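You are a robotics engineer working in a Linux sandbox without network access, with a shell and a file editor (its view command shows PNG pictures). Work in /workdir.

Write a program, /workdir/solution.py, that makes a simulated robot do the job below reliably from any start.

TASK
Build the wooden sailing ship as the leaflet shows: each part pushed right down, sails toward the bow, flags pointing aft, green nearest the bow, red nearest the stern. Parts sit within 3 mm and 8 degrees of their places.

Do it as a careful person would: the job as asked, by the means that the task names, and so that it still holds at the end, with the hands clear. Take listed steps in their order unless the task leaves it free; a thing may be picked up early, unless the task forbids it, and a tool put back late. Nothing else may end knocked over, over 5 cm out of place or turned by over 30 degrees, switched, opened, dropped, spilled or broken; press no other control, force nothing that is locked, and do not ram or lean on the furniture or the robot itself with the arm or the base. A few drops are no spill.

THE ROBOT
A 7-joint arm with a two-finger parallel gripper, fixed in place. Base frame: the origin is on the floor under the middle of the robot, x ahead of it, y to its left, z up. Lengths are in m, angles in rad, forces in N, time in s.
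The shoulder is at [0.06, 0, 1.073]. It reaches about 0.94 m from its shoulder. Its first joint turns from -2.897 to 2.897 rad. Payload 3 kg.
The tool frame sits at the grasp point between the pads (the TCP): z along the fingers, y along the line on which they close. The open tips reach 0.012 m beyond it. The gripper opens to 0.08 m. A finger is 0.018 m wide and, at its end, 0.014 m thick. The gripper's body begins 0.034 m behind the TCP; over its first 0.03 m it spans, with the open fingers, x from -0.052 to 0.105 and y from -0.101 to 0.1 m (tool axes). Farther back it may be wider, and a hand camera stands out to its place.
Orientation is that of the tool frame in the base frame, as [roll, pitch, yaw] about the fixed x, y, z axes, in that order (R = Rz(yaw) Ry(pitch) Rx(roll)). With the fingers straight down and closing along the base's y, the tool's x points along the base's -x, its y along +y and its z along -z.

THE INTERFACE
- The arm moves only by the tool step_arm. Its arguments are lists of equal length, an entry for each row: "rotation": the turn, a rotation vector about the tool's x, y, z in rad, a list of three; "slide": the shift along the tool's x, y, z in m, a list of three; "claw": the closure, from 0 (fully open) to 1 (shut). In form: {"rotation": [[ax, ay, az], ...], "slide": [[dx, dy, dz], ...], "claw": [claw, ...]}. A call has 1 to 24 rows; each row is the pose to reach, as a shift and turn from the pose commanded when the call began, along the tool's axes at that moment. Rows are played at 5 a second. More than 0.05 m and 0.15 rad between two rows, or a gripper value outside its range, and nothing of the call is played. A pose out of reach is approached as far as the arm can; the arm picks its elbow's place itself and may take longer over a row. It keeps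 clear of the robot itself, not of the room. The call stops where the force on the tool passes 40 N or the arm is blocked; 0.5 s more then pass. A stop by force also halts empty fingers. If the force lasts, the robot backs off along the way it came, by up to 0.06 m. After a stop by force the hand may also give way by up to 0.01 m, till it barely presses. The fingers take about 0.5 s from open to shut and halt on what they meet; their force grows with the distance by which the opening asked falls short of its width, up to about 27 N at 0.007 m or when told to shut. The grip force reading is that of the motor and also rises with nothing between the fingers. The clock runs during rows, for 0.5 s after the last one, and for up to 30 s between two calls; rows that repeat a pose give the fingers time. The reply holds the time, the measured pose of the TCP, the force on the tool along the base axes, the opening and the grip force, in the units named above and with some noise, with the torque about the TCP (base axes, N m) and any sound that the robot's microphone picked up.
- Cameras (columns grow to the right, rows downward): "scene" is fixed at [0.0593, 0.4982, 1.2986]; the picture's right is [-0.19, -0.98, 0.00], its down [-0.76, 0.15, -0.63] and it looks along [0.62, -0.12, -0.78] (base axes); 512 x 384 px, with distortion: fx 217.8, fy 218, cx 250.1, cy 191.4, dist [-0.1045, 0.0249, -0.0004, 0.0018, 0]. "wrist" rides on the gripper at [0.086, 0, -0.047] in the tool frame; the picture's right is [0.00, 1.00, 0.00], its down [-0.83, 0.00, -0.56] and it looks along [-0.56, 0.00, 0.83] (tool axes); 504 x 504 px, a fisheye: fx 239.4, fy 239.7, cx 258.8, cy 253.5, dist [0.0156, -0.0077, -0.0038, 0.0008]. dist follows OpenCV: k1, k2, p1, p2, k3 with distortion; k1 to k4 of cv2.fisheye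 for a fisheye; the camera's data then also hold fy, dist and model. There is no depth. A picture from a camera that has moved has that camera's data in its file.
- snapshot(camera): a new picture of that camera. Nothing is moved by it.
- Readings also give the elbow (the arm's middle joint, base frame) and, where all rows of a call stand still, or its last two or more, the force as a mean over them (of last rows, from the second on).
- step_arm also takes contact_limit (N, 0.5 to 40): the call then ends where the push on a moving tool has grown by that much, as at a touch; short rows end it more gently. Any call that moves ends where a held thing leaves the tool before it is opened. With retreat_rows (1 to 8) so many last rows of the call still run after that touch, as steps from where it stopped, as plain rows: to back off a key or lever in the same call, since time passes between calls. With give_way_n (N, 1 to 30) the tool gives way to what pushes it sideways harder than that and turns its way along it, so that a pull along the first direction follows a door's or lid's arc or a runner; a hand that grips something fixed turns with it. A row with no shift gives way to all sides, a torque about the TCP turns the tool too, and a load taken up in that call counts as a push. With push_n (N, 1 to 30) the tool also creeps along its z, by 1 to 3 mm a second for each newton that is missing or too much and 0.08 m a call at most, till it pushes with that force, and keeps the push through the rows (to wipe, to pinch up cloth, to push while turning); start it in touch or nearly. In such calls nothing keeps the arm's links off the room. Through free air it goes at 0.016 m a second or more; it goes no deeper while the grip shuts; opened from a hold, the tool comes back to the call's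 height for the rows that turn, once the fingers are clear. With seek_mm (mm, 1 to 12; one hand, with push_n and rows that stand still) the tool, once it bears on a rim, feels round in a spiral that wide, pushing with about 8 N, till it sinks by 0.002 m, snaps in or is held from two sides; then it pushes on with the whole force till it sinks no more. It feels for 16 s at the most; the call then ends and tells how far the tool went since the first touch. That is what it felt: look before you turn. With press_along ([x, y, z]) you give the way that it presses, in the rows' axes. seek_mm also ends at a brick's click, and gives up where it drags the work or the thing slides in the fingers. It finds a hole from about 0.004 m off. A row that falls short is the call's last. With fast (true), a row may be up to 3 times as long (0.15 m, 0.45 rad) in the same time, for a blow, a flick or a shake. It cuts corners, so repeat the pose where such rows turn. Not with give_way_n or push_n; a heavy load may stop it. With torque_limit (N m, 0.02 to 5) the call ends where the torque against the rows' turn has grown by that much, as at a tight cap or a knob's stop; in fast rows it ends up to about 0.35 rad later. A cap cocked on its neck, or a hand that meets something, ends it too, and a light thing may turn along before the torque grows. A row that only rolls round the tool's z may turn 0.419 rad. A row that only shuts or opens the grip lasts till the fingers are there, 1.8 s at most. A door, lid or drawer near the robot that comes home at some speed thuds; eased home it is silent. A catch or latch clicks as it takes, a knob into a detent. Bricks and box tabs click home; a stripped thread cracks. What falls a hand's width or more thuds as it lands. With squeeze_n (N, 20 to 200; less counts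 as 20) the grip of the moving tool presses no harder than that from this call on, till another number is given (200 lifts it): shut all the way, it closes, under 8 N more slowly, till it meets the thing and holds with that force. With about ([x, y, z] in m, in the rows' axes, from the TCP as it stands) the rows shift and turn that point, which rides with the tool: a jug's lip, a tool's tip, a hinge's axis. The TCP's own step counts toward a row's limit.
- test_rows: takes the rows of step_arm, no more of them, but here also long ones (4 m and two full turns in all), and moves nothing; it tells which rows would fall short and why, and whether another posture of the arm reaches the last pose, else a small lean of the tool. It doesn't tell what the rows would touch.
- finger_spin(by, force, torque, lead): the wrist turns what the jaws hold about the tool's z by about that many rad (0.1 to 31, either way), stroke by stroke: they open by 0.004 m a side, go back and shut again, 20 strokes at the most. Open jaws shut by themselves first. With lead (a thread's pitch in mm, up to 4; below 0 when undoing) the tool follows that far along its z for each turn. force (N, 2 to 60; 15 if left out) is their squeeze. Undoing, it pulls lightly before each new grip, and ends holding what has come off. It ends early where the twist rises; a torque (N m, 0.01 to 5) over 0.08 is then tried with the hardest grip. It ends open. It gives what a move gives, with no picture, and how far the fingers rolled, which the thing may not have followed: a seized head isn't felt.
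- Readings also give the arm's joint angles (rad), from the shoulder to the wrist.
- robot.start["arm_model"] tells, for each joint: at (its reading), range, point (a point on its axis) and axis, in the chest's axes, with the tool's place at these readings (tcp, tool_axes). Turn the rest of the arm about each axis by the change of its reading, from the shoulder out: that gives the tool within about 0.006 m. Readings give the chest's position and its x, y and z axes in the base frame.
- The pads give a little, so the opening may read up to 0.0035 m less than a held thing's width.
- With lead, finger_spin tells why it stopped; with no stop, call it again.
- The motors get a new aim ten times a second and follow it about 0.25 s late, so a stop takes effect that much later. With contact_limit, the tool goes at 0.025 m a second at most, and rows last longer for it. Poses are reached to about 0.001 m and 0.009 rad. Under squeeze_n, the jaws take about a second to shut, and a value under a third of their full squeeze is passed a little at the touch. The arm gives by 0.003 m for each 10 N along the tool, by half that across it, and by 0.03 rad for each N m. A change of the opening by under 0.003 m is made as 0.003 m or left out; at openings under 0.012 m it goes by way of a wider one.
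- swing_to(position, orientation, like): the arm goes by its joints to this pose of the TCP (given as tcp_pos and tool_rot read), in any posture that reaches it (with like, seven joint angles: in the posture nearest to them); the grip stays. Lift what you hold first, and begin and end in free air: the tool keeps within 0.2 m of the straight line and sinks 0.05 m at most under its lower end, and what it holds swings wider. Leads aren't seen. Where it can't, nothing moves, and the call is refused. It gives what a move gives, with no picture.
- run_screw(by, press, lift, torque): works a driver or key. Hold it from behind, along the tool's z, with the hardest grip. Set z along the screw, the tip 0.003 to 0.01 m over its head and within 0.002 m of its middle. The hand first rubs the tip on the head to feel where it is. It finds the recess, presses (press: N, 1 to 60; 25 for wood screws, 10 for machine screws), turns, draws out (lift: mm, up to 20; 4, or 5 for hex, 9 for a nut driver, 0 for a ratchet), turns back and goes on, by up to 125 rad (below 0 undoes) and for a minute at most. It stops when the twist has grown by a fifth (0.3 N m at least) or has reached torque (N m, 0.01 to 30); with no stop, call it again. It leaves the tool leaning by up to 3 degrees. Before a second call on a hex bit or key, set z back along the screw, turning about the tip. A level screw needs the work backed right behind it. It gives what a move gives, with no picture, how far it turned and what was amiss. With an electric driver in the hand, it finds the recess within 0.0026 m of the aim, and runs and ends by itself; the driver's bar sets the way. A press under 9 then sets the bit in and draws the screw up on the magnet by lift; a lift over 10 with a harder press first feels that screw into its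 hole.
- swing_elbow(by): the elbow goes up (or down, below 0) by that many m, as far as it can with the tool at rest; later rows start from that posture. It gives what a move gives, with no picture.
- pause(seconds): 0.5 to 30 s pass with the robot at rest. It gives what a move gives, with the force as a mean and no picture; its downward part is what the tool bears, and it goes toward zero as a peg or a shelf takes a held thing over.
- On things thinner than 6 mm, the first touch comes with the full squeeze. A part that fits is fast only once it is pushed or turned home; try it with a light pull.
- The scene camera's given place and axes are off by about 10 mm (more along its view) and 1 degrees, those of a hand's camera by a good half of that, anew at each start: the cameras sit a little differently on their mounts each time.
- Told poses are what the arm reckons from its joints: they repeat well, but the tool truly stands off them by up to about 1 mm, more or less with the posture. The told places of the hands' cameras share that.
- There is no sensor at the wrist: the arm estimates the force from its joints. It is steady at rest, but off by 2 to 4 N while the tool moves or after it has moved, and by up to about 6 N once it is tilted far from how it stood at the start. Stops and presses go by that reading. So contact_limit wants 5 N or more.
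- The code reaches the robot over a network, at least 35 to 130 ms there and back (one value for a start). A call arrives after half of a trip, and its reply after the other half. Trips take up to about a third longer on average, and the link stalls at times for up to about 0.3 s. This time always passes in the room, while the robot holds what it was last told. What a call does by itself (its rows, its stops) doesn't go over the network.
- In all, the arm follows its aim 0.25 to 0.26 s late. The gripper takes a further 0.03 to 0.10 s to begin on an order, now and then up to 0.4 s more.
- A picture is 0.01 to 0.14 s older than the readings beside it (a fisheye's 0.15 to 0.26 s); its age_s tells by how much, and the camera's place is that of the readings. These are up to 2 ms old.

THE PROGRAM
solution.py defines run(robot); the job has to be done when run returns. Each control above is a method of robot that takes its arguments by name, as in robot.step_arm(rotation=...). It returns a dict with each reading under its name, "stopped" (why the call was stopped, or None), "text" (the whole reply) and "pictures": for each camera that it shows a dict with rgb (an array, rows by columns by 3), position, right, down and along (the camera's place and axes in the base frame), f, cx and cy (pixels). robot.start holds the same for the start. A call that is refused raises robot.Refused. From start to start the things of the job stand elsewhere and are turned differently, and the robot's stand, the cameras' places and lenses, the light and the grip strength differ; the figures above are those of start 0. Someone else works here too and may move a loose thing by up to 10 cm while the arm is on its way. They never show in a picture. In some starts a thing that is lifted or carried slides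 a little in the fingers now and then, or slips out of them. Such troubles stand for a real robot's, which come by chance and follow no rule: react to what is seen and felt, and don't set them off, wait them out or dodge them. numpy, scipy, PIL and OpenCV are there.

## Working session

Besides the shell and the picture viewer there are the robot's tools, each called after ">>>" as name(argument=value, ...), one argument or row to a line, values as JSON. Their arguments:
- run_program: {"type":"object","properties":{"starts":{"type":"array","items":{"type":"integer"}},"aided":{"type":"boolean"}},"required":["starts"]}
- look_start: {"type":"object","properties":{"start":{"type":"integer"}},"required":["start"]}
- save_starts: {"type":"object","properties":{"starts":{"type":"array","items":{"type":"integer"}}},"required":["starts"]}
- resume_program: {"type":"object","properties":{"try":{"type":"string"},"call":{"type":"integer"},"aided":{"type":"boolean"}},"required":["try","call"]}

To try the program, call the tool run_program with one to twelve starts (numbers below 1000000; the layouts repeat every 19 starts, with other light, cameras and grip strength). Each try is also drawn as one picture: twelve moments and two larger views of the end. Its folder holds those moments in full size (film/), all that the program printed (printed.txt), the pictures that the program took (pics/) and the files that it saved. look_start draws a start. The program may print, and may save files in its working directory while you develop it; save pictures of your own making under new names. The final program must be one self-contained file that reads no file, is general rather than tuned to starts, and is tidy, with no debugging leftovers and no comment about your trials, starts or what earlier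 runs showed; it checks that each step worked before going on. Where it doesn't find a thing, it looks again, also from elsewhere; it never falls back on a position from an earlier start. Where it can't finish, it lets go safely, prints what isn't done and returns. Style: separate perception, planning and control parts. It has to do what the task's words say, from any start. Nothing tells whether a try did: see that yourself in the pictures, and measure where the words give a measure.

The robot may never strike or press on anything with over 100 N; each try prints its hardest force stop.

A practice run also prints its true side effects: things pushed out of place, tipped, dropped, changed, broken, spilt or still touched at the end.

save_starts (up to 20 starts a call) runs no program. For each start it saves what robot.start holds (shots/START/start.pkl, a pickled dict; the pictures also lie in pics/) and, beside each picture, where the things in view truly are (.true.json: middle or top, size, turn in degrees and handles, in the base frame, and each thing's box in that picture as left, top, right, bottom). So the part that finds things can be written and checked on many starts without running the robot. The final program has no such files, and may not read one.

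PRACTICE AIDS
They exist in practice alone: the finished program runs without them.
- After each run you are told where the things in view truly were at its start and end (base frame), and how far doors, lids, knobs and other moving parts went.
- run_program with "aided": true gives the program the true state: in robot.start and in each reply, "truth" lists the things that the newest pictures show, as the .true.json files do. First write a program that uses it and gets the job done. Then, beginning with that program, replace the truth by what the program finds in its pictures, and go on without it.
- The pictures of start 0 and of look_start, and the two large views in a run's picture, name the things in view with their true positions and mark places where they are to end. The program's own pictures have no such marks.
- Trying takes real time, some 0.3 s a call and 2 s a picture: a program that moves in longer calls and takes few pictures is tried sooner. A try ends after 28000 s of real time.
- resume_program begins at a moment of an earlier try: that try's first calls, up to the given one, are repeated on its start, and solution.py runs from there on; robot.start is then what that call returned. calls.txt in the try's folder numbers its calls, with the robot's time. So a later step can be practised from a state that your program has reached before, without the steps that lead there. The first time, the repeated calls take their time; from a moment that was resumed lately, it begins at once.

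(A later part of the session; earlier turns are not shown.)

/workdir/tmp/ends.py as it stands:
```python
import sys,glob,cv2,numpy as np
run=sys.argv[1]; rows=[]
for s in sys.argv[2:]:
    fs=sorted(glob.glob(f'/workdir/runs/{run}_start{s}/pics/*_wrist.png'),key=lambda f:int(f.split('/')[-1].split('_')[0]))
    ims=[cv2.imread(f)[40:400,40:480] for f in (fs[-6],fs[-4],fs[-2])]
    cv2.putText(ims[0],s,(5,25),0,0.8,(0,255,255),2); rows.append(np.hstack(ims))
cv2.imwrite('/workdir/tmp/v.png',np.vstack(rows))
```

>>> run_program(
  starts=[260,261,262,263,264,265],
)

```text
start 260: the program ran to its end; ended at 1232 s after 939 calls; force stops 0; side effects: none; picture: runs/038_start260/film.png
truly, at the start (base frame, m): ship hull middle [0.515, 0.455, 0.791], turned 134.0 degrees; ship cabin middle [0.198, 0.437, 0.759], turned 92.0 degrees; ship helm middle [0.382, 0.17, 0.759], turned -39.0 degrees; lifeboat middle [0.187, 0.338, 0.748], turned 124.0 degrees; model cannon middle [0.421, 0.098, 0.751], turned -84.0 degrees; model cannon middle [0.313, 0.357, 0.751], turned -68.0 degrees; short mast middle [0.181, 0.671, 0.803], turned -56.0 degrees; large sail middle [0.053, 0.619, 0.784], turned -41.0 degrees; topmast middle [0.616, 0.224, 0.783], turned -50.0 degrees; small sail middle [0.487, 0.198, 0.748], turned 63.0 degrees; red flag middle [0.375, 0.347, 0.758], turned -90.0 degrees; long mast middle [0.153, 0.712, 0.813], turned -56.0 degrees; large sail middle [0.095, 0.583, 0.784], turned -41.0 degrees; topmast middle [0.519, 0.313, 0.783], turned 106.0 degrees; small sail middle [0.545, 0.105, 0.779], turned -44.0 degrees; yellow flag middle [0.249, 0.36, 0.758], turned -161.0 degrees
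truly, at the end (base frame, m): ship hull middle [0.515, 0.455, 0.791], turned 134.0 degrees; ship cabin middle [0.639, 0.326, 0.829], turned 134.0 degrees; ship helm middle [0.631, 0.335, 0.859], turned -46.0 degrees; lifeboat middle [0.566, 0.403, 0.818], turned -46.0 degrees; model cannon middle [0.476, 0.455, 0.821], turned -46.0 degrees; model cannon middle [0.516, 0.494, 0.821], turned 134.0 degrees; short mast middle [0.598, 0.369, 0.851], turned 134.0 degrees; large sail middle [0.53, 0.44, 0.886], turned 134.0 degrees; topmast middle [0.599, 0.369, 0.936], turned -46.0 degrees; small sail middle [0.597, 0.372, 0.946], turned 133.0 degrees; red flag middle [0.606, 0.362, 0.986], turned 134.0 degrees; long mast middle [0.533, 0.437, 0.861], turned -46.0 degrees; large sail middle [0.596, 0.372, 0.866], turned 133.0 degrees; small sail middle [0.46, 0.512, 0.946], turned 134.0 degrees; yellow flag middle [0.54, 0.431, 1.006], turned 134.0 degrees; short mast middle [0.463, 0.509, 0.851], turned -46.0 degrees
The ship is built.

start 261: the program ran to its end; ended at 1484 s after 1095 calls; force stops 0; side effects: none; picture: runs/038_start261/film.png
truly, at the start (base frame, m): ship hull middle [0.534, 0.527, 0.791], turned -45.0 degrees; ship cabin middle [0.276, 0.559, 0.759], turned -45.0 degrees; ship helm middle [0.566, 0.616, 0.759], turned 163.0 degrees; lifeboat middle [0.521, 0.288, 0.748], turned -148.0 degrees; model cannon middle [0.341, 0.695, 0.751], turned -143.0 degrees; model cannon middle [0.325, 0.445, 0.751], turned 163.0 degrees; short mast middle [0.407, 0.798, 0.803], turned -33.0 degrees; large sail middle [0.214, 0.769, 0.747], turned 33.0 degrees; topmast middle [0.802, 0.225, 0.783], turned 6.0 degrees; small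 sail middle [0.562, 0.233, 0.754], turned 160.0 degrees; red flag middle [0.502, 0.403, 0.758], turned -39.0 degrees; long mast middle [0.365, 0.826, 0.813], turned -33.0 degrees; large sail middle [0.172, 0.643, 0.784], turned -43.0 degrees; topmast middle [0.712, 0.268, 0.783], turned 21.0 degrees; small sail middle [0.632, 0.165, 0.779], turned -43.0 degrees; yellow flag middle [0.362, 0.544, 0.758], turned -75.0 degrees
truly, at the end (base frame, m): ship hull middle [0.533, 0.527, 0.791], turned -45.0 degrees; ship cabin middle [0.407, 0.653, 0.829], turned -45.0 degrees; ship helm middle [0.415, 0.645, 0.859], turned -45.0 degrees; lifeboat middle [0.482, 0.578, 0.818], turned -45.0 degrees; model cannon middle [0.532, 0.487, 0.821], turned -45.0 degrees; short mast middle [0.586, 0.473, 0.851], turned 45.0 degrees; large sail middle [0.452, 0.609, 0.866], turned -45.0 degrees; topmast middle [0.516, 0.544, 0.956], turned -135.0 degrees; small sail middle [0.451, 0.609, 0.946], turned -45.0 degrees; red flag middle [0.441, 0.618, 0.986], turned -45.0 degrees; long mast middle [0.515, 0.544, 0.861], turned 45.0 degrees; large sail middle [0.518, 0.542, 0.886], turned -45.0 degrees; topmast middle [0.586, 0.473, 0.936], turned 45.0 degrees; small sail middle [0.589, 0.471, 0.946], turned -44.0 degrees; yellow flag middle [0.509, 0.551, 1.006], turned -45.0 degrees; short mast middle [0.449, 0.612, 0.851], turned -45.0 degrees
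Trying again, as the part does not go in.
Trying again, as the fingers missed the part.
The ship is built.

start 262: the program ran to its end; ended at 1542 s after 1120 calls; force stops 1, the hardest at 40 N; side effects: none; picture: runs/038_start262/film.png
truly, at the start (base frame, m): ship hull middle [0.453, 0.409, 0.791], turned -45.0 degrees; ship cabin middle [0.164, 0.444, 0.759], turned 102.0 degrees; ship helm middle [0.424, 0.257, 0.759], turned 114.0 degrees; lifeboat middle [0.245, 0.318, 0.748], turned -148.0 degrees; model cannon middle [0.476, 0.241, 0.751], turned 54.0 degrees; model cannon middle [0.676, 0.226, 0.751], turned -169.0 degrees; short mast middle [0.268, 0.671, 0.803], turned -72.0 degrees; large sail middle [0.132, 0.689, 0.766], turned -167.0 degrees; topmast middle [0.378, 0.303, 0.783], turned -143.0 degrees; small sail middle [0.365, 0.159, 0.761], turned 103.0 degrees; red flag middle [0.398, 0.353, 0.758], turned -50.0 degrees; long mast middle [0.253, 0.718, 0.813], turned -72.0 degrees; large sail middle [0.042, 0.531, 0.784], turned -27.0 degrees; topmast middle [0.616, 0.406, 0.783], turned -153.0 degrees; small sail middle [0.554, 0.086, 0.779], turned -33.0 degrees; yellow flag middle [0.237, 0.486, 0.758], turned -130.0 degrees
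truly, at the end (base frame, m): ship hull middle [0.453, 0.409, 0.791], turned -45.0 degrees; ship cabin middle [0.327, 0.536, 0.829], turned -45.0 degrees; ship helm middle [0.335, 0.527, 0.859], turned -45.0 degrees; lifeboat middle [0.402, 0.46, 0.818], turned 135.0 degrees; model cannon middle [0.492, 0.41, 0.821], turned 135.0 degrees; model cannon middle [0.452, 0.37, 0.821], turned -45.0 degrees; large sail middle [0.371, 0.492, 0.866], turned -45.0 degrees; topmast middle [0.436, 0.427, 0.956], turned -45.0 degrees; small sail middle [0.438, 0.425, 0.966], turned -45.0 degrees; red flag middle [0.362, 0.5, 0.986], turned -45.0 degrees; long mast middle [0.436, 0.427, 0.861], turned -45.0 degrees; large sail middle [0.509, 0.353, 0.866], turned -45.0 degrees; topmast middle [0.369, 0.494, 0.936], turned -45.0 degrees; small sail middle [0.509, 0.353, 0.946], turned -45.0 degrees; yellow flag middle [0.429, 0.434, 1.006], turned -45.0 degrees; short mast middle [0.506, 0.355, 0.851], turned -45.0 degrees
The ship is built.

start 263: the program ran to its end; ended at 1189 s after 917 calls; force stops 0; side effects: none; picture: runs/038_start263/film.png
truly, at the start (base frame, m): ship hull middle [0.628, 0.434, 0.791], turned -37.0 degrees; ship cabin middle [0.476, 0.689, 0.759], turned 78.0 degrees; ship helm middle [0.462, 0.243, 0.759], turned -53.0 degrees; lifeboat middle [0.431, 0.35, 0.748], turned 111.0 degrees; model cannon middle [0.349, 0.396, 0.751], turned -3.0 degrees; model cannon middle [0.317, 0.366, 0.751], turned -125.0 degrees; short mast middle [0.316, 0.698, 0.803], turned -35.0 degrees; large sail middle [0.137, 0.666, 0.784], turned -34.0 degrees; topmast middle [0.495, 0.305, 0.783], turned 49.0 degrees; small sail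 middle [0.629, 0.24, 0.761], turned -63.0 degrees; red flag middle [0.608, 0.305, 0.758], turned -57.0 degrees; long mast middle [0.275, 0.727, 0.813], turned -35.0 degrees; large sail middle [0.182, 0.635, 0.784], turned -34.0 degrees; topmast middle [0.832, 0.209, 0.783], turned 177.0 degrees; small sail middle [0.675, 0.154, 0.779], turned -63.0 degrees; yellow flag middle [0.426, 0.469, 0.758], turned 12.0 degrees
truly, at the end (base frame, m): ship hull middle [0.628, 0.433, 0.791], turned -37.0 degrees; ship cabin middle [0.487, 0.542, 0.829], turned -37.0 degrees; ship helm middle [0.497, 0.535, 0.859], turned -37.0 degrees; lifeboat middle [0.571, 0.478, 0.818], turned -37.0 degrees; model cannon middle [0.633, 0.394, 0.821], turned -37.0 degrees; short mast middle [0.533, 0.506, 0.851], turned 143.0 degrees; large sail middle [0.692, 0.385, 0.866], turned -37.0 degrees; topmast middle [0.609, 0.449, 0.956], turned -127.0 degrees; small sail middle [0.537, 0.504, 0.946], turned -37.0 degrees; red flag middle [0.526, 0.512, 0.986], turned -37.0 degrees; long mast middle [0.609, 0.448, 0.861], turned 53.0 degrees; large sail middle [0.612, 0.446, 0.886], turned -37.0 degrees; topmast middle [0.534, 0.506, 0.936], turned 53.0 degrees; small sail middle [0.612, 0.446, 0.966], turned -37.0 degrees; yellow flag middle [0.601, 0.455, 1.006], turned -37.0 degrees; short mast middle [0.688, 0.387, 0.851], turned 143.0 degrees
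The ship is built.

start 264: the program ran to its end; ended at 1508 s after 1106 calls; force stops 0; side effects: none; picture: runs/038_start264/film.png
truly, at the start (base frame, m): ship hull middle [0.504, 0.514, 0.791], turned -44.0 degrees; ship cabin middle [0.232, 0.437, 0.759], turned 2.0 degrees; ship helm middle [0.485, 0.296, 0.759], turned -143.0 degrees; lifeboat middle [0.148, 0.534, 0.748], turned 33.0 degrees; model cannon middle [0.426, 0.389, 0.751], turned 21.0 degrees; model cannon middle [0.763, 0.378, 0.751], turned 154.0 degrees; short mast middle [0.291, 0.786, 0.803], turned -52.0 degrees; large sail middle [0.165, 0.71, 0.747], turned 127.0 degrees; topmast middle [0.671, 0.247, 0.783], turned 148.0 degrees; small sail middle [0.545, 0.312, 0.748], turned 47.0 degrees; red flag middle [0.389, 0.276, 0.758], turned 114.0 degrees; long mast middle [0.26, 0.825, 0.813], turned -52.0 degrees; large sail middle [0.188, 0.608, 0.784], turned -30.0 degrees; topmast middle [0.853, 0.367, 0.783], turned -136.0 degrees; small sail middle [0.517, 0.16, 0.761], turned 42.0 degrees; yellow flag middle [0.325, 0.412, 0.758], turned 156.0 degrees
truly, at the end (base frame, m): ship hull middle [0.504, 0.513, 0.791], turned -44.0 degrees; ship cabin middle [0.376, 0.638, 0.829], turned -44.0 degrees; ship helm middle [0.384, 0.63, 0.859], turned 136.0 degrees; lifeboat middle [0.452, 0.564, 0.818], turned 136.0 degrees; model cannon middle [0.504, 0.474, 0.821], turned -44.0 degrees; model cannon middle [0.543, 0.514, 0.821], turned 136.0 degrees; large sail middle [0.421, 0.594, 0.866], turned -44.0 degrees; topmast middle [0.558, 0.46, 0.936], turned 46.0 degrees; small sail middle [0.49, 0.528, 0.966], turned -44.0 degrees; red flag middle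 [0.411, 0.603, 0.986], turned -45.0 degrees; large sail middle [0.489, 0.528, 0.886], turned -44.0 degrees; topmast middle [0.418, 0.597, 0.936], turned 135.0 degrees; small sail middle [0.421, 0.594, 0.946], turned -45.0 degrees; yellow flag middle [0.48, 0.537, 1.006], turned -44.0 degrees; short mast middle [0.558, 0.461, 0.851], turned -44.0 degrees; large sail middle [0.561, 0.458, 0.866], turned -44.0 degrees
Trying again, as the part slipped out of the fingers.
The ship is built.

start 265: the program ran to its end; ended at 1268 s after 938 calls; force stops 0; side effects: none; picture: runs/038_start265/film.png
truly, at the start (base frame, m): ship hull middle [0.459, 0.535, 0.791], turned -50.0 degrees; ship cabin middle [0.227, 0.57, 0.759], turned 8.0 degrees; ship helm middle [0.16, 0.518, 0.759], turned -141.0 degrees; lifeboat middle [0.351, 0.364, 0.748], turned 50.0 degrees; model cannon middle [0.405, 0.248, 0.751], turned 82.0 degrees; model cannon middle [0.447, 0.369, 0.751], turned -123.0 degrees; short mast middle [0.226, 0.779, 0.803], turned -55.0 degrees; large sail middle [0.027, 0.712, 0.754], turned 139.0 degrees; topmast middle [0.791, 0.341, 0.783], turned -144.0 degrees; small sail middle [0.49, 0.272, 0.748], turned 87.0 degrees; red flag middle [0.427, 0.429, 0.758], turned 161.0 degrees; long mast middle [0.198, 0.82, 0.813], turned -55.0 degrees; large sail middle [0.1, 0.654, 0.784], turned -57.0 degrees; topmast middle [0.677, 0.317, 0.783], turned 61.0 degrees; small sail middle [0.595, 0.201, 0.779], turned -43.0 degrees; yellow flag middle [0.35, 0.496, 0.758], turned -47.0 degrees
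truly, at the end (base frame, m): ship hull middle [0.458, 0.535, 0.791], turned -50.0 degrees; ship cabin middle [0.344, 0.673, 0.829], turned -50.0 degrees; ship helm middle [0.352, 0.664, 0.859], turned -50.0 degrees; lifeboat middle [0.411, 0.591, 0.818], turned 129.0 degrees; model cannon middle [0.454, 0.496, 0.821], turned -51.0 degrees; model cannon middle [0.497, 0.531, 0.821], turned 129.0 degrees; short mast middle [0.381, 0.627, 0.851], turned 130.0 degrees; large sail middle [0.384, 0.624, 0.866], turned -50.0 degrees; topmast middle [0.442, 0.554, 0.956], turned -50.0 degrees; small sail middle [0.384, 0.624, 0.946], turned -51.0 degrees; red flag middle [0.376, 0.634, 0.986], turned -51.0 degrees; long mast middle [0.442, 0.554, 0.861], turned -51.0 degrees; large sail middle [0.444, 0.551, 0.886], turned -50.0 degrees; topmast middle [0.506, 0.477, 0.936], turned -141.0 degrees; small sail middle [0.508, 0.474, 0.946], turned -51.0 degrees; yellow flag middle [0.436, 0.561, 1.006], turned -49.0 degrees
The ship is built.
```

```bash
cd /workdir && python tmp/ends.py 038 260 261 262 && cp tmp/v.png tmp/v1.png && python tmp/ends.py 038 263 264 265 && cp tmp/v.png tmp/v2.png; grep -n -i "stop" runs/038_start262/calls.txt | head
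```

```text
(no output)
```

View /workdir/tmp/v1.png

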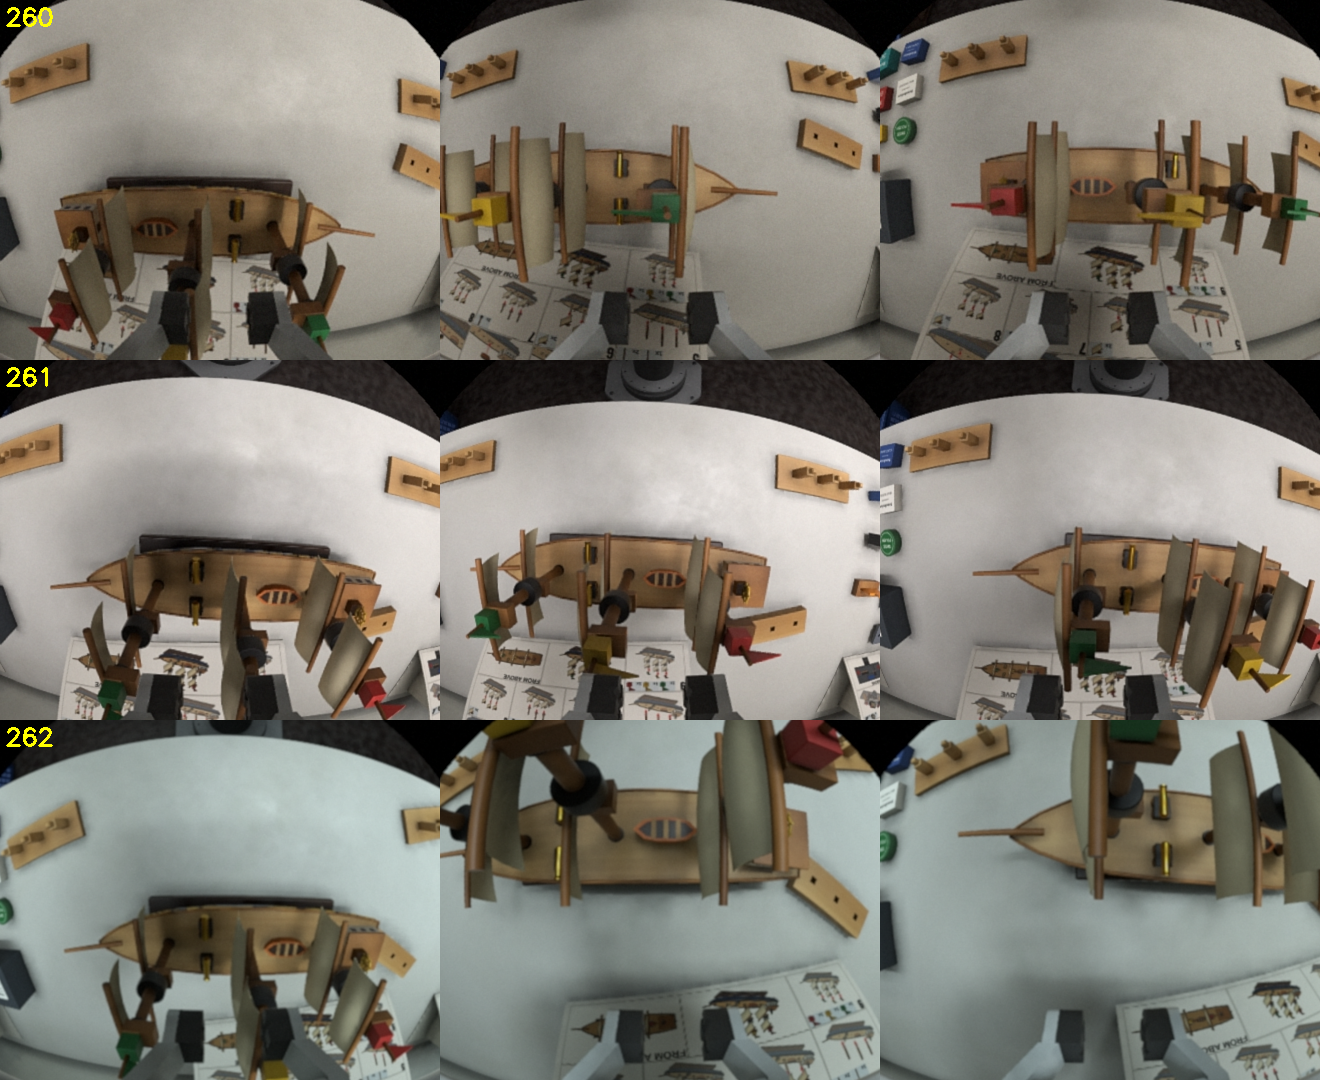

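View /workdir/tmp/v2.png

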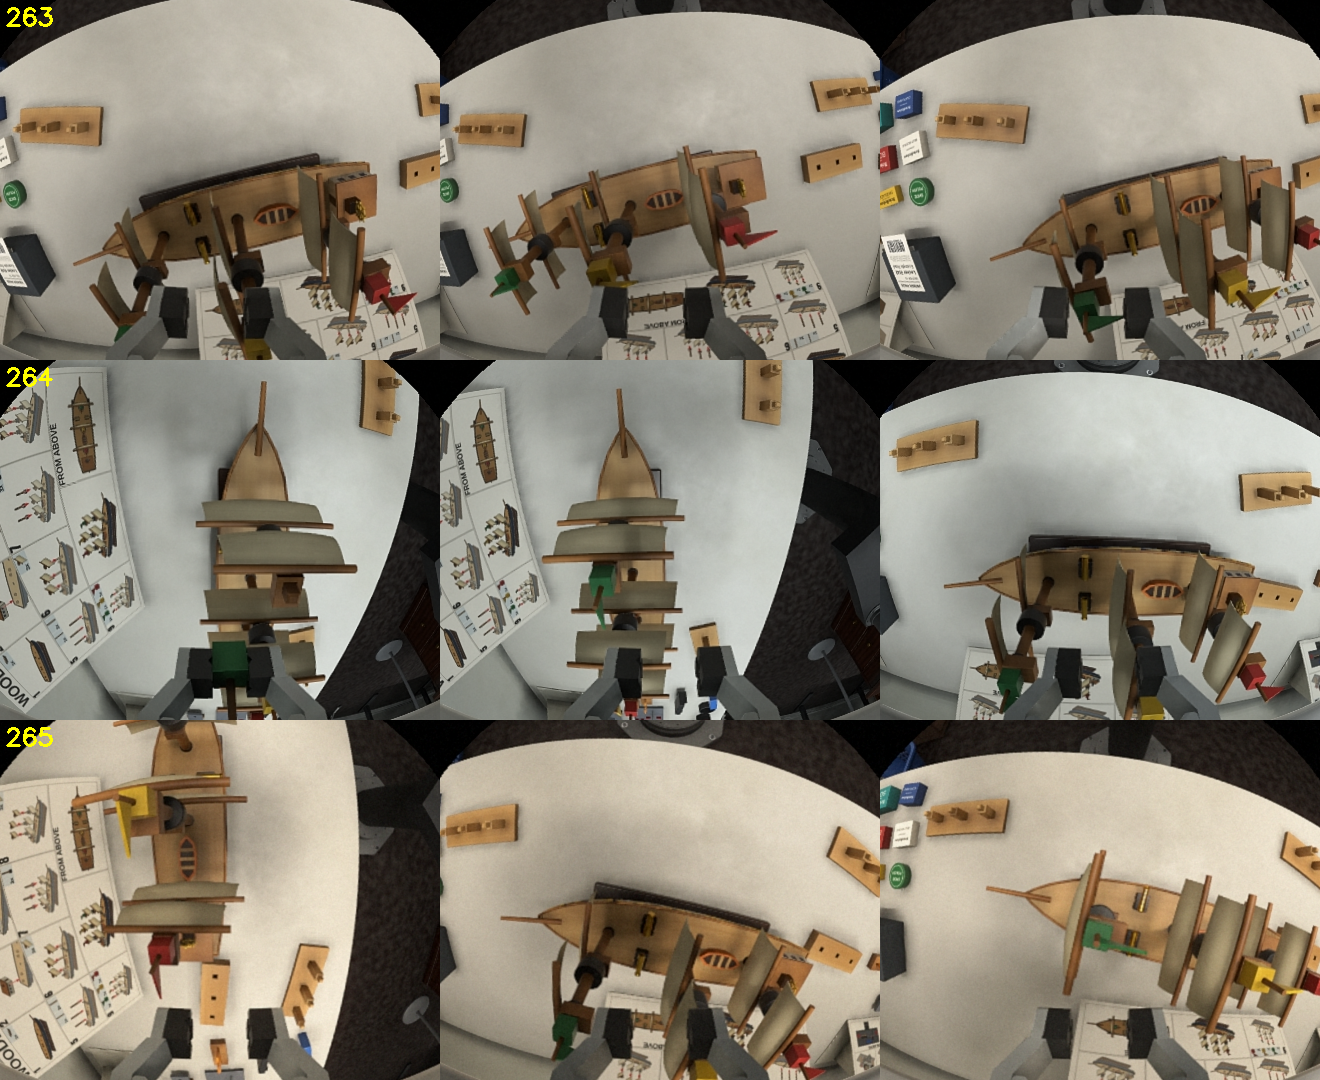

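```bash
cd /workdir && ls runs/038_start262 && head -5 runs/038_start262/calls.txt && grep -n -i -E "force|block|40" runs/038_start262/calls.txt | head -20; awk '{print $3}' runs/038_start262/calls.txt | sort | uniq -c | sort -rn | head
```

```text
calls.txt
film
film.png
pics
printed.txt
solution.py
1 3.3 s step_arm
2 3.4 s snapshot
3 6.2 s step_arm
4 6.2 s snapshot
5 9.0 s step_arm
24:24 40.5 s step_arm
25:25 40.5 s snapshot
40:40 56.5 s step_arm
85:85 140.8 s step_arm
86:86 140.8 s snapshot
140:140 205.7 s snapshot
236:236 406.1 s step_arm
237:237 409.5 s step_arm
238:238 409.6 s snapshot
240:240 411.1 s snapshot
340:340 536.7 s step_arm
343:343 540.0 s step_arm
344:344 540.1 s snapshot
400:400 617.1 s step_arm
401:401 617.1 s snapshot
402:402 618.7 s step_arm
403:403 618.7 s snapshot
404:404 623.7 s step_arm
405:405 623.7 s snapshot
406:406 625.3 s step_arm
   1120 s
```

>>> run_program(
  starts=[266,267,268,269],
)

```text
start 266: the program ran to its end; ended at 1162 s after 994 calls; force stops 0; side effects: none; picture: runs/039_start266/film.png
truly, at the start (base frame, m): ship hull middle [0.642, 0.427, 0.791], turned -41.0 degrees; ship cabin middle [0.364, 0.34, 0.759], turned 2.0 degrees; ship helm middle [0.425, 0.28, 0.759], turned -10.0 degrees; model cannon middle [0.268, 0.394, 0.751], turned 77.0 degrees; model cannon middle [0.716, -0.062, 0.751], turned 5.0 degrees; short mast middle [0.446, 0.719, 0.803], turned -63.0 degrees; large sail middle [0.235, 0.64, 0.784], turned -35.0 degrees; topmast middle [0.475, 0.234, 0.783], turned -21.0 degrees; small sail middle [0.587, 0.169, 0.756], turned 80.0 degrees; red flag middle [0.614, 0.308, 0.758], turned -151.0 degrees; long mast middle [0.424, 0.764, 0.813], turned -63.0 degrees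; large sail middle [0.28, 0.609, 0.784], turned -35.0 degrees; topmast middle [0.796, 0.197, 0.783], turned 24.0 degrees; small sail middle [0.716, 0.06, 0.779], turned -45.0 degrees; yellow flag middle [0.428, 0.418, 0.758], turned 174.0 degrees; short mast middle [0.468, 0.675, 0.803], turned -63.0 degrees
truly, at the end (base frame, m): ship hull middle [0.642, 0.427, 0.791], turned -41.0 degrees; ship cabin middle [0.506, 0.544, 0.829], turned -41.0 degrees; ship helm middle [0.515, 0.536, 0.859], turned -41.0 degrees; lifeboat middle [0.587, 0.474, 0.818], turned 139.0 degrees; model cannon middle [0.644, 0.388, 0.821], turned -41.0 degrees; model cannon middle [0.681, 0.43, 0.821], turned 139.0 degrees; short mast middle [0.551, 0.505, 0.851], turned -131.0 degrees; large sail middle [0.626, 0.441, 0.886], turned -41.0 degrees; topmast middle [0.699, 0.378, 0.936], turned 139.0 degrees; small sail middle [0.554, 0.503, 0.946], turned -41.0 degrees; red flag middle [0.544, 0.512, 0.986], turned -40.0 degrees; long mast middle [0.623, 0.444, 0.861], turned -131.0 degrees; large sail middle [0.554, 0.503, 0.866], turned -41.0 degrees; topmast middle [0.551, 0.505, 0.936], turned 139.0 degrees; small sail middle [0.627, 0.441, 0.966], turned -41.0 degrees; yellow flag middle [0.616, 0.449, 1.006], turned -41.0 degrees
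Trying again, as the part slipped out of the fingers.
The ship is built.

start 267: the program ran to its end; ended at 1353 s after 1102 calls; force stops 0; side effects: none; picture: runs/039_start267/film.png
truly, at the start (base frame, m): ship hull middle [0.352, 0.564, 0.791], turned -38.0 degrees; ship cabin middle [0.155, 0.529, 0.759], turned -160.0 degrees; ship helm middle [-0.086, 0.754, 0.759], turned -3.0 degrees; lifeboat middle [0.446, 0.303, 0.748], turned -44.0 degrees; model cannon middle [0.242, 0.325, 0.751], turned 34.0 degrees; model cannon middle [0.199, 0.419, 0.751], turned -173.0 degrees; short mast middle [0.099, 0.82, 0.803], turned -44.0 degrees; large sail middle [-0.008, 0.708, 0.772], turned -91.0 degrees; topmast middle [0.649, 0.345, 0.783], turned -65.0 degrees; small sail middle [0.298, 0.239, 0.748], turned -165.0 degrees; red flag middle [0.378, 0.358, 0.758], turned 28.0 degrees; long mast middle [0.063, 0.854, 0.813], turned -44.0 degrees; large sail middle [-0.011, 0.645, 0.784], turned -43.0 degrees; topmast middle [0.344, 0.412, 0.783], turned -94.0 degrees; small sail middle [0.453, 0.207, 0.779], turned -42.0 degrees; yellow flag middle [0.288, 0.356, 0.758], turned 148.0 degrees
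truly, at the end (base frame, m): ship hull middle [0.352, 0.564, 0.791], turned -39.0 degrees; ship cabin middle [0.213, 0.676, 0.829], turned -39.0 degrees; ship helm middle [0.222, 0.669, 0.859], turned 141.0 degrees; lifeboat middle [0.295, 0.61, 0.818], turned 141.0 degrees; model cannon middle [0.355, 0.525, 0.821], turned -39.0 degrees; model cannon middle [0.391, 0.569, 0.821], turned 143.0 degrees; short mast middle [0.259, 0.639, 0.851], turned -129.0 degrees; large sail middle [0.261, 0.637, 0.866], turned -39.0 degrees; topmast middle [0.41, 0.517, 0.936], turned 141.0 degrees; small sail middle [0.261, 0.637, 0.946], turned -39.0 degrees; red flag middle [0.251, 0.645, 0.986], turned -39.0 degrees; long mast middle [0.333, 0.58, 0.861], turned 141.0 degrees; large sail middle [0.335, 0.577, 0.886], turned -38.0 degrees; topmast middle [0.259, 0.639, 0.936], turned -129.0 degrees; small sail middle [0.413, 0.515, 0.946], turned -39.0 degrees; yellow flag middle [0.325, 0.586, 1.006], turned -39.0 degrees
Trying again, as the part does not go in.
Trying again, as the part is gone.
The ship is built.

start 268: the program ran to its end; ended at 1213 s after 1041 calls; force stops 1, the hardest at 40 N; side effects: none; picture: runs/039_start268/film.png
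truly, at the start (base frame, m): ship hull middle [0.427, 0.492, 0.791], turned -45.0 degrees; ship cabin middle [0.19, 0.432, 0.759], turned 163.0 degrees; ship helm middle [0.514, 0.605, 0.759], turned 90.0 degrees; lifeboat middle [0.37, 0.381, 0.748], turned 141.0 degrees; model cannon middle [0.337, 0.305, 0.751], turned -113.0 degrees; model cannon middle [0.451, 0.261, 0.751], turned -170.0 degrees; short mast middle [0.226, 0.766, 0.803], turned -68.0 degrees; large sail middle [0.069, 0.694, 0.784], turned -55.0 degrees; topmast middle [0.659, 0.459, 0.783], turned 115.0 degrees; small sail middle [0.358, 0.196, 0.761], turned 110.0 degrees; red flag middle [0.409, 0.304, 0.758], turned -11.0 degrees; long mast middle [0.207, 0.813, 0.813], turned -68.0 degrees; large sail middle [0.1, 0.649, 0.784], turned -55.0 degrees; topmast middle [0.702, 0.29, 0.783], turned 83.0 degrees; small sail middle [0.517, 0.147, 0.779], turned -34.0 degrees; yellow flag middle [0.208, 0.566, 0.758], turned -90.0 degrees
truly, at the end (base frame, m): ship hull middle [0.427, 0.492, 0.791], turned -45.0 degrees; ship cabin middle [0.302, 0.618, 0.829], turned -45.0 degrees; ship helm middle [0.31, 0.61, 0.859], turned -45.0 degrees; lifeboat middle [0.377, 0.543, 0.818], turned 135.0 degrees; model cannon middle [0.427, 0.453, 0.821], turned -45.0 degrees; model cannon middle [0.467, 0.492, 0.821], turned 135.0 degrees; large sail middle [0.413, 0.507, 0.886], turned -45.0 degrees; topmast middle [0.344, 0.576, 0.936], turned -45.0 degrees; small sail middle [0.414, 0.507, 0.966], turned -45.0 degrees; red flag middle [0.336, 0.583, 0.986], turned -44.0 degrees; long mast middle [0.411, 0.509, 0.861], turned -45.0 degrees; large sail middle [0.346, 0.574, 0.866], turned -45.0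 degrees; topmast middle [0.481, 0.439, 0.936], turned 135.0 degrees; small sail middle [0.484, 0.436, 0.946], turned -45.0 degrees; yellow flag middle [0.404, 0.516, 1.006], turned -45.0 degrees; short mast middle [0.481, 0.439, 0.851], turned 45.0 degrees
The ship is built.

start 269: the program ran to its end; ended at 1443 s after 1041 calls; force stops 0; side effects: none; picture: runs/039_start269/film.png
truly, at the start (base frame, m): ship hull middle [0.649, 0.155, 0.791], turned -90.0 degrees; ship cabin middle [0.465, 0.342, 0.759], turned 171.0 degrees; ship helm middle [0.438, 0.036, 0.759], turned -22.0 degrees; lifeboat middle [0.569, 0.372, 0.748], turned 81.0 degrees; model cannon middle [0.401, 0.316, 0.751], turned -24.0 degrees; model cannon middle [0.541, 0.16, 0.751], turned 44.0 degrees; short mast middle [0.629, 0.492, 0.803], turned -90.0 degrees; large sail middle [0.468, 0.604, 0.747], turned 83.0 degrees; topmast middle [0.562, 0.227, 0.783], turned -132.0 degrees; small sail middle [0.448, -0.064, 0.748], turned 115.0 degrees; red flag middle [0.463, 0.123, 0.758], turned 145.0 degrees; long mast middle [0.629, 0.542, 0.813], turned -90.0 degrees; large sail middle [0.447, 0.524, 0.757], turned -94.0 degrees; topmast middle [0.707, -0.185, 0.783], turned 172.0 degrees; small sail middle [0.509, -0.14, 0.779], turned -93.0 degrees; yellow flag middle [0.515, 0.095, 0.758], turned 144.0 degrees
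truly, at the end (base frame, m): ship hull middle [0.648, 0.155, 0.791], turned -90.0 degrees; ship cabin middle [0.649, 0.333, 0.829], turned -90.0 degrees; ship helm middle [0.65, 0.322, 0.859], turned -90.0 degrees; lifeboat middle [0.648, 0.228, 0.818], turned 90.0 degrees; model cannon middle [0.62, 0.128, 0.821], turned -90.0 degrees; model cannon middle [0.676, 0.128, 0.821], turned 90.0 degrees; short mast middle [0.649, 0.275, 0.851], turned -90.0 degrees; large sail middle [0.649, 0.271, 0.866], turned -90.0 degrees; topmast middle [0.648, 0.275, 0.936], turned 0.0 degrees; small sail middle [0.649, 0.271, 0.946], turned -89.0 degrees; red flag middle [0.649, 0.285, 0.986], turned -89.0 degrees; long mast middle [0.648, 0.18, 0.861], turned -90.0 degrees; large sail middle [0.649, 0.176, 0.886], turned -90.0 degrees; topmast middle [0.648, 0.08, 0.936], turned 0.0 degrees; small sail middle [0.649, 0.076, 0.946], turned -90.0 degrees; yellow flag middle [0.648, 0.19, 1.006], turned -90.0 degrees
Trying again, as the part does not go in.
The ship is built.
```

```bash
cd /workdir && python tmp/ends.py 039 266 267 && cp tmp/v.png tmp/v1.png && python tmp/ends.py 039 268 269 && cp tmp/v.png tmp/v2.png; cat tmp/ends.py; cat src/j_arm.py
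```

```text
import sys,glob,cv2,numpy as np
run=sys.argv[1]; rows=[]
for s in sys.argv[2:]:
    fs=sorted(glob.glob(f'/workdir/runs/{run}_start{s}/pics/*_wrist.png'),key=lambda f:int(f.split('/')[-1].split('_')[0]))
    ims=[cv2.imread(f)[40:400,40:480] for f in (fs[-6],fs[-4],fs[-2])]
    cv2.putText(ims[0],s,(5,25),0,0.8,(0,255,255),2); rows.append(np.hstack(ims))
cv2.imwrite('/workdir/tmp/v.png',np.vstack(rows))


# =============================================================================
# Control: the arm
# =============================================================================

class Trouble(Exception):
    """Something did not go as planned."""


class FellShort(Trouble):
    """The arm did not come to where it was sent."""


class Stuck(Exception):
    """The job cannot be finished."""


class Arm:
    """Moves the tool. Rows count from the commanded pose, which is therefore kept track of as aim."""

    FULL_OPENING = 0.08
    FAST, STEADY, GENTLE, SLOW = 0.045, 0.02, 0.01, 0.005  # lengths of rows

    def __init__(self, robot):
        self.robot = robot
        self.read(robot.start)
        self.aim, self.closure = self.tool, 1 - min(self.opening / self.FULL_OPENING, 1)
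        self.mount = inverse(self.tool) @ camera_pose(robot.start["pictures"]["wrist"])
        self.loaded = False

    def read(self, reply):
        self.tool = pose(Rotation.from_euler("xyz", reply["tool_rot"]).as_matrix(), reply["tcp_pos"])
        self.joints, self.opening = np.array(reply["joint angles"]), reply["gripper_width"]
        self.force = np.linalg.norm(reply["force"])
        self.reply = reply  #DBG

    def order(self, control, **arguments):
        try:
            reply = control(**arguments)
        except self.robot.Refused as refusal:
            raise Trouble("the robot refused a move") from refusal
        self.read(reply)
        sound(reply)  #DBG
        return reply

    def play(self, poses, **options):
        """Goes through the poses; tells whether it came to the last one without being stopped."""
        for first in range(0, len(poses), 20):
            some = np.array(poses[first:first + 20])
            rows = inverse(self.aim) @ some
            reply = self.order(self.robot.step_arm, rotation=turn_vector(rows[:, :3, :3]).tolist(), slide=rows[:, :3, 3].tolist(),
                               claw=[self.closure] * len(rows), **options)
            if reply["stopped"] and "as much as was asked" not in reply["stopped"]: log("STOP", reply["stopped"], show(self.tool))  #DBG
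            short = "out of reach" in reply["text"]
            self.aim = self.tool if reply["stopped"] or short else some[-1]
            if self.loaded and self.empty:
                self.loaded = False
                raise Trouble("the part slipped out of the fingers")
            if short and self.misses(10 * MM, poses[-1]):
                raise FellShort("the arm fell short")
            if reply["stopped"] or short:
                return not reply["stopped"]
        return True

    @property
    def empty(self):
        return self.opening < 0.4 * MM

    def rows(self, poses, step):
        """Evenly spaced rows from the commanded pose through these poses."""
        poses = [self.aim, *poses]
        times = np.cumsum([0] + [max(apart / step, angle / 0.135) + 1e-6 for apart, angle in map(gap, poses, poses[1:])])
        places = np.interp(np.linspace(0, times[-1], int(times[-1]) + 2)[1:], times, np.arange(len(poses)))
        return [between(poses[k], poses[k + 1], place - k) for place in places for k in [min(int(place), len(poses) - 2)]]

    def follow(self, poses, step):
        """Moves through free air along the poses and comes to rest."""
        if not self.play(self.rows(poses, step) + [poses[-1]] * (2 if step > self.STEADY else 1)):
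            raise Trouble("the arm was stopped on its way")
        if self.misses(3 * MM) and self.force > 10:
            log("BLOCKED", show(inverse(self.aim) @ self.tool), self.joints, self.reply["force"])  #DBG
            self.play(self.rows([shifted(self.tool, 0.02 * EZ)], self.GENTLE))
            raise Trouble("the hand met something")
        if self.misses(6 * MM):
            log("  lag", show(inverse(self.aim) @ self.tool))  #DBG
            self.play([self.aim] * 3)
        if self.misses(3 * MM):
            if self.misses(5 * MM): log("SHORT", show(inverse(self.aim) @ self.tool), self.joints, self.reply["force"])  #DBG
            far, self.aim = self.misses(10 * MM), self.tool
            if far:
                raise FellShort("the arm fell short")

    def misses(self, limit, goal=None):
        apart, angle = gap(self.aim if goal is None else goal, self.tool)
        return max(apart, 0.12 * angle) > limit

    def corrected(self, goal):
        """The pose to command so that the tool truly comes to a goal nearby."""
        return goal @ inverse(self.tool) @ self.aim

    def move(self, goal, step=STEADY):
        self.follow([self.corrected(goal)], step)

    def feel(self, poses, force, step=SLOW):
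        """Moves slowly through the poses, but stops where it meets this force; tells whether it came to the last."""
        return self.play(self.rows([self.corrected(at) for at in poses], step), contact_limit=force)

    def creep(self, goal):
        """Moves in among things, where it should touch nothing."""
        if not self.feel([goal], 9, self.STEADY) and gap(self.tool, goal)[0] > 2 * MM:
            log("TOUCH", show(inverse(goal) @ self.tool), self.joints, self.reply["force"])  #DBG
            self.move(shifted(self.tool, 0.01 * EZ), self.GENTLE)
            raise Trouble("something is in the way")

    def ease_off(self):
        """Stops pushing."""
        self.play([self.tool] * 2)

    def set_opening(self, width):
        """The fingers go to this width with the next move."""
        self.closure = 1 - min(width / self.FULL_OPENING, 1)

    def open(self, width):
        self.loaded = False
        self.set_opening(width)
        self.play([self.aim] * 2)

    def shut(self):
        self.set_opening(0)
        self.play([self.aim] * 3)

    def raise_elbow(self):
        self.order(self.robot.swing_elbow, by=0.2)
        self.aim = self.tool

    def look(self):
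        reply = self.robot.snapshot(camera="wrist")
        picture = reply["pictures"]["wrist"]
        self.tool = camera_pose(picture) @ inverse(self.mount)
        keep(self, reply)  #DBG
        return View(picture, self.tool, self.opening)
```

View /workdir/tmp/v1.png

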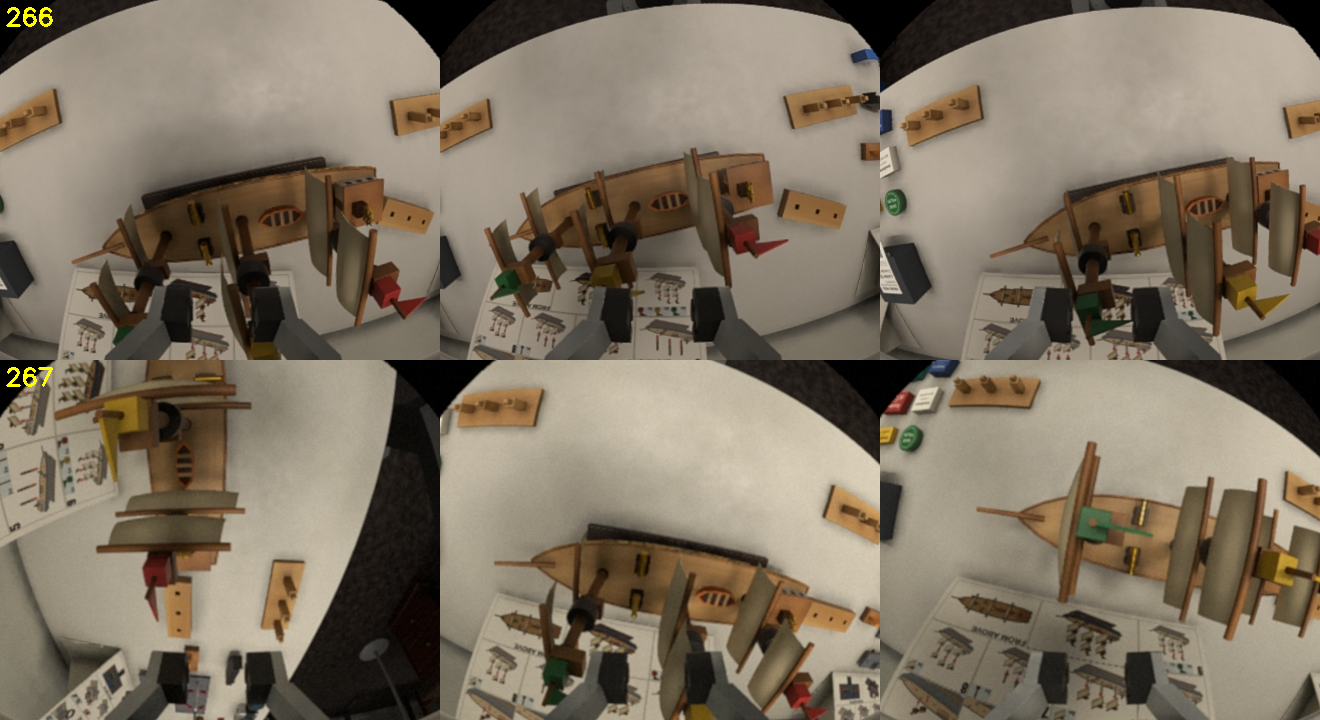

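View /workdir/tmp/v2.png

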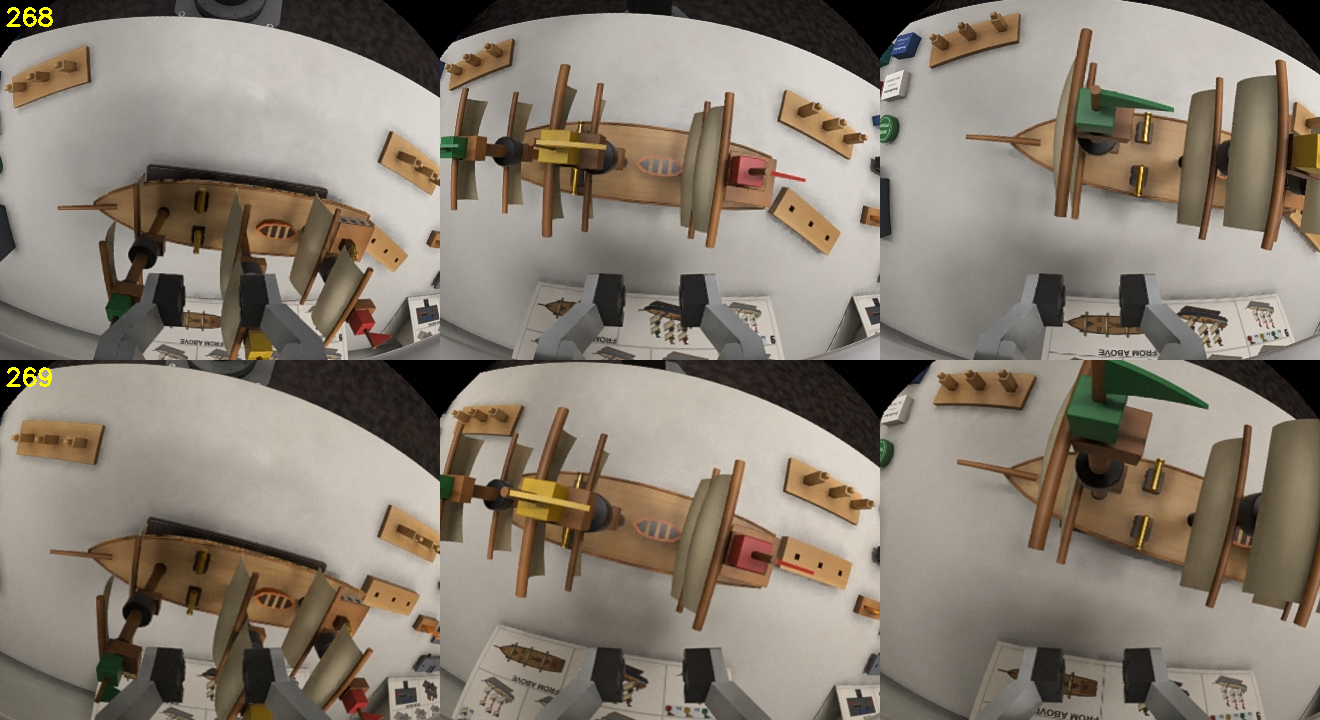

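```bash
cd /workdir && ls runs/039_start268/film; python - <<'E'
import cv2,glob,numpy as np
for d in ['038_start262']:
    im=cv2.imread(f'runs/{d}/film.png'); print(im.shape)
    for f in sorted(glob.glob(f'runs/{d}/film/*')): print(f,cv2.imread(f).shape if f.endswith('png') or f.endswith('jpg') else '')
E
grep -n -E "\.feel\(|\.play\(|push_n|except " src/l_job.py src/k_look.py
```

```text
00_0s.png
01_43s.png
02_107s.png
03_138s.png
04_204s.png
05_297s.png
06_410s.png
07_562s.png
08_770s.png
09_901s.png
10_1055s.png
11_1213s.png
(1000, 1280, 3)
runs/038_start262/film/00_0s.png (400, 640, 3)
runs/038_start262/film/01_44s.png (400, 640, 3)
runs/038_start262/film/02_81s.png (400, 640, 3)
runs/038_start262/film/03_155s.png (400, 640, 3)
runs/038_start262/film/04_232s.png (400, 640, 3)
runs/038_start262/film/05_338s.png (400, 640, 3)
runs/038_start262/film/06_560s.png (400, 640, 3)
runs/038_start262/film/07_768s.png (400, 640, 3)
runs/038_start262/film/08_998s.png (400, 640, 3)
runs/038_start262/film/09_1167s.png (400, 640, 3)
runs/038_start262/film/10_1364s.png (400, 640, 3)
runs/038_start262/film/11_1542s.png (400, 640, 3)
src/l_job.py:37:            except Trouble as trouble:
src/l_job.py:127:        except Trouble:
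src/l_job.py:192:        arrived = arm.feel([goal], 8) or gap(arm.tool, goal)[0] < 2 * MM
src/l_job.py:215:        self.arm.feel(path[1:], 9)
src/l_job.py:227:        if arm.feel([stance.tool], 8) or gap(arm.tool, stance.tool)[0] < 3 * MM:
src/l_job.py:230:            arm.feel([shifted(arm.tool, 2 * MM * EZ), shifted(arm.tool, way + 2 * MM * EZ)], 7)
src/l_job.py:265:            arm.feel([shifted(stance.tool, -0.5 * MM * EZ)], 5)
src/l_job.py:285:        arm.feel([shifted(stance.tool, -1.5 * MM * EZ)], 5)
src/l_job.py:347:            arm.play(arm.rows([shifted(aim, -(2 + force / 2) * MM * EZ)], arm.SLOW), contact_limit=force)
src/l_job.py:362:    except Stuck as reason:
src/k_look.py:31:            except FellShort:
```

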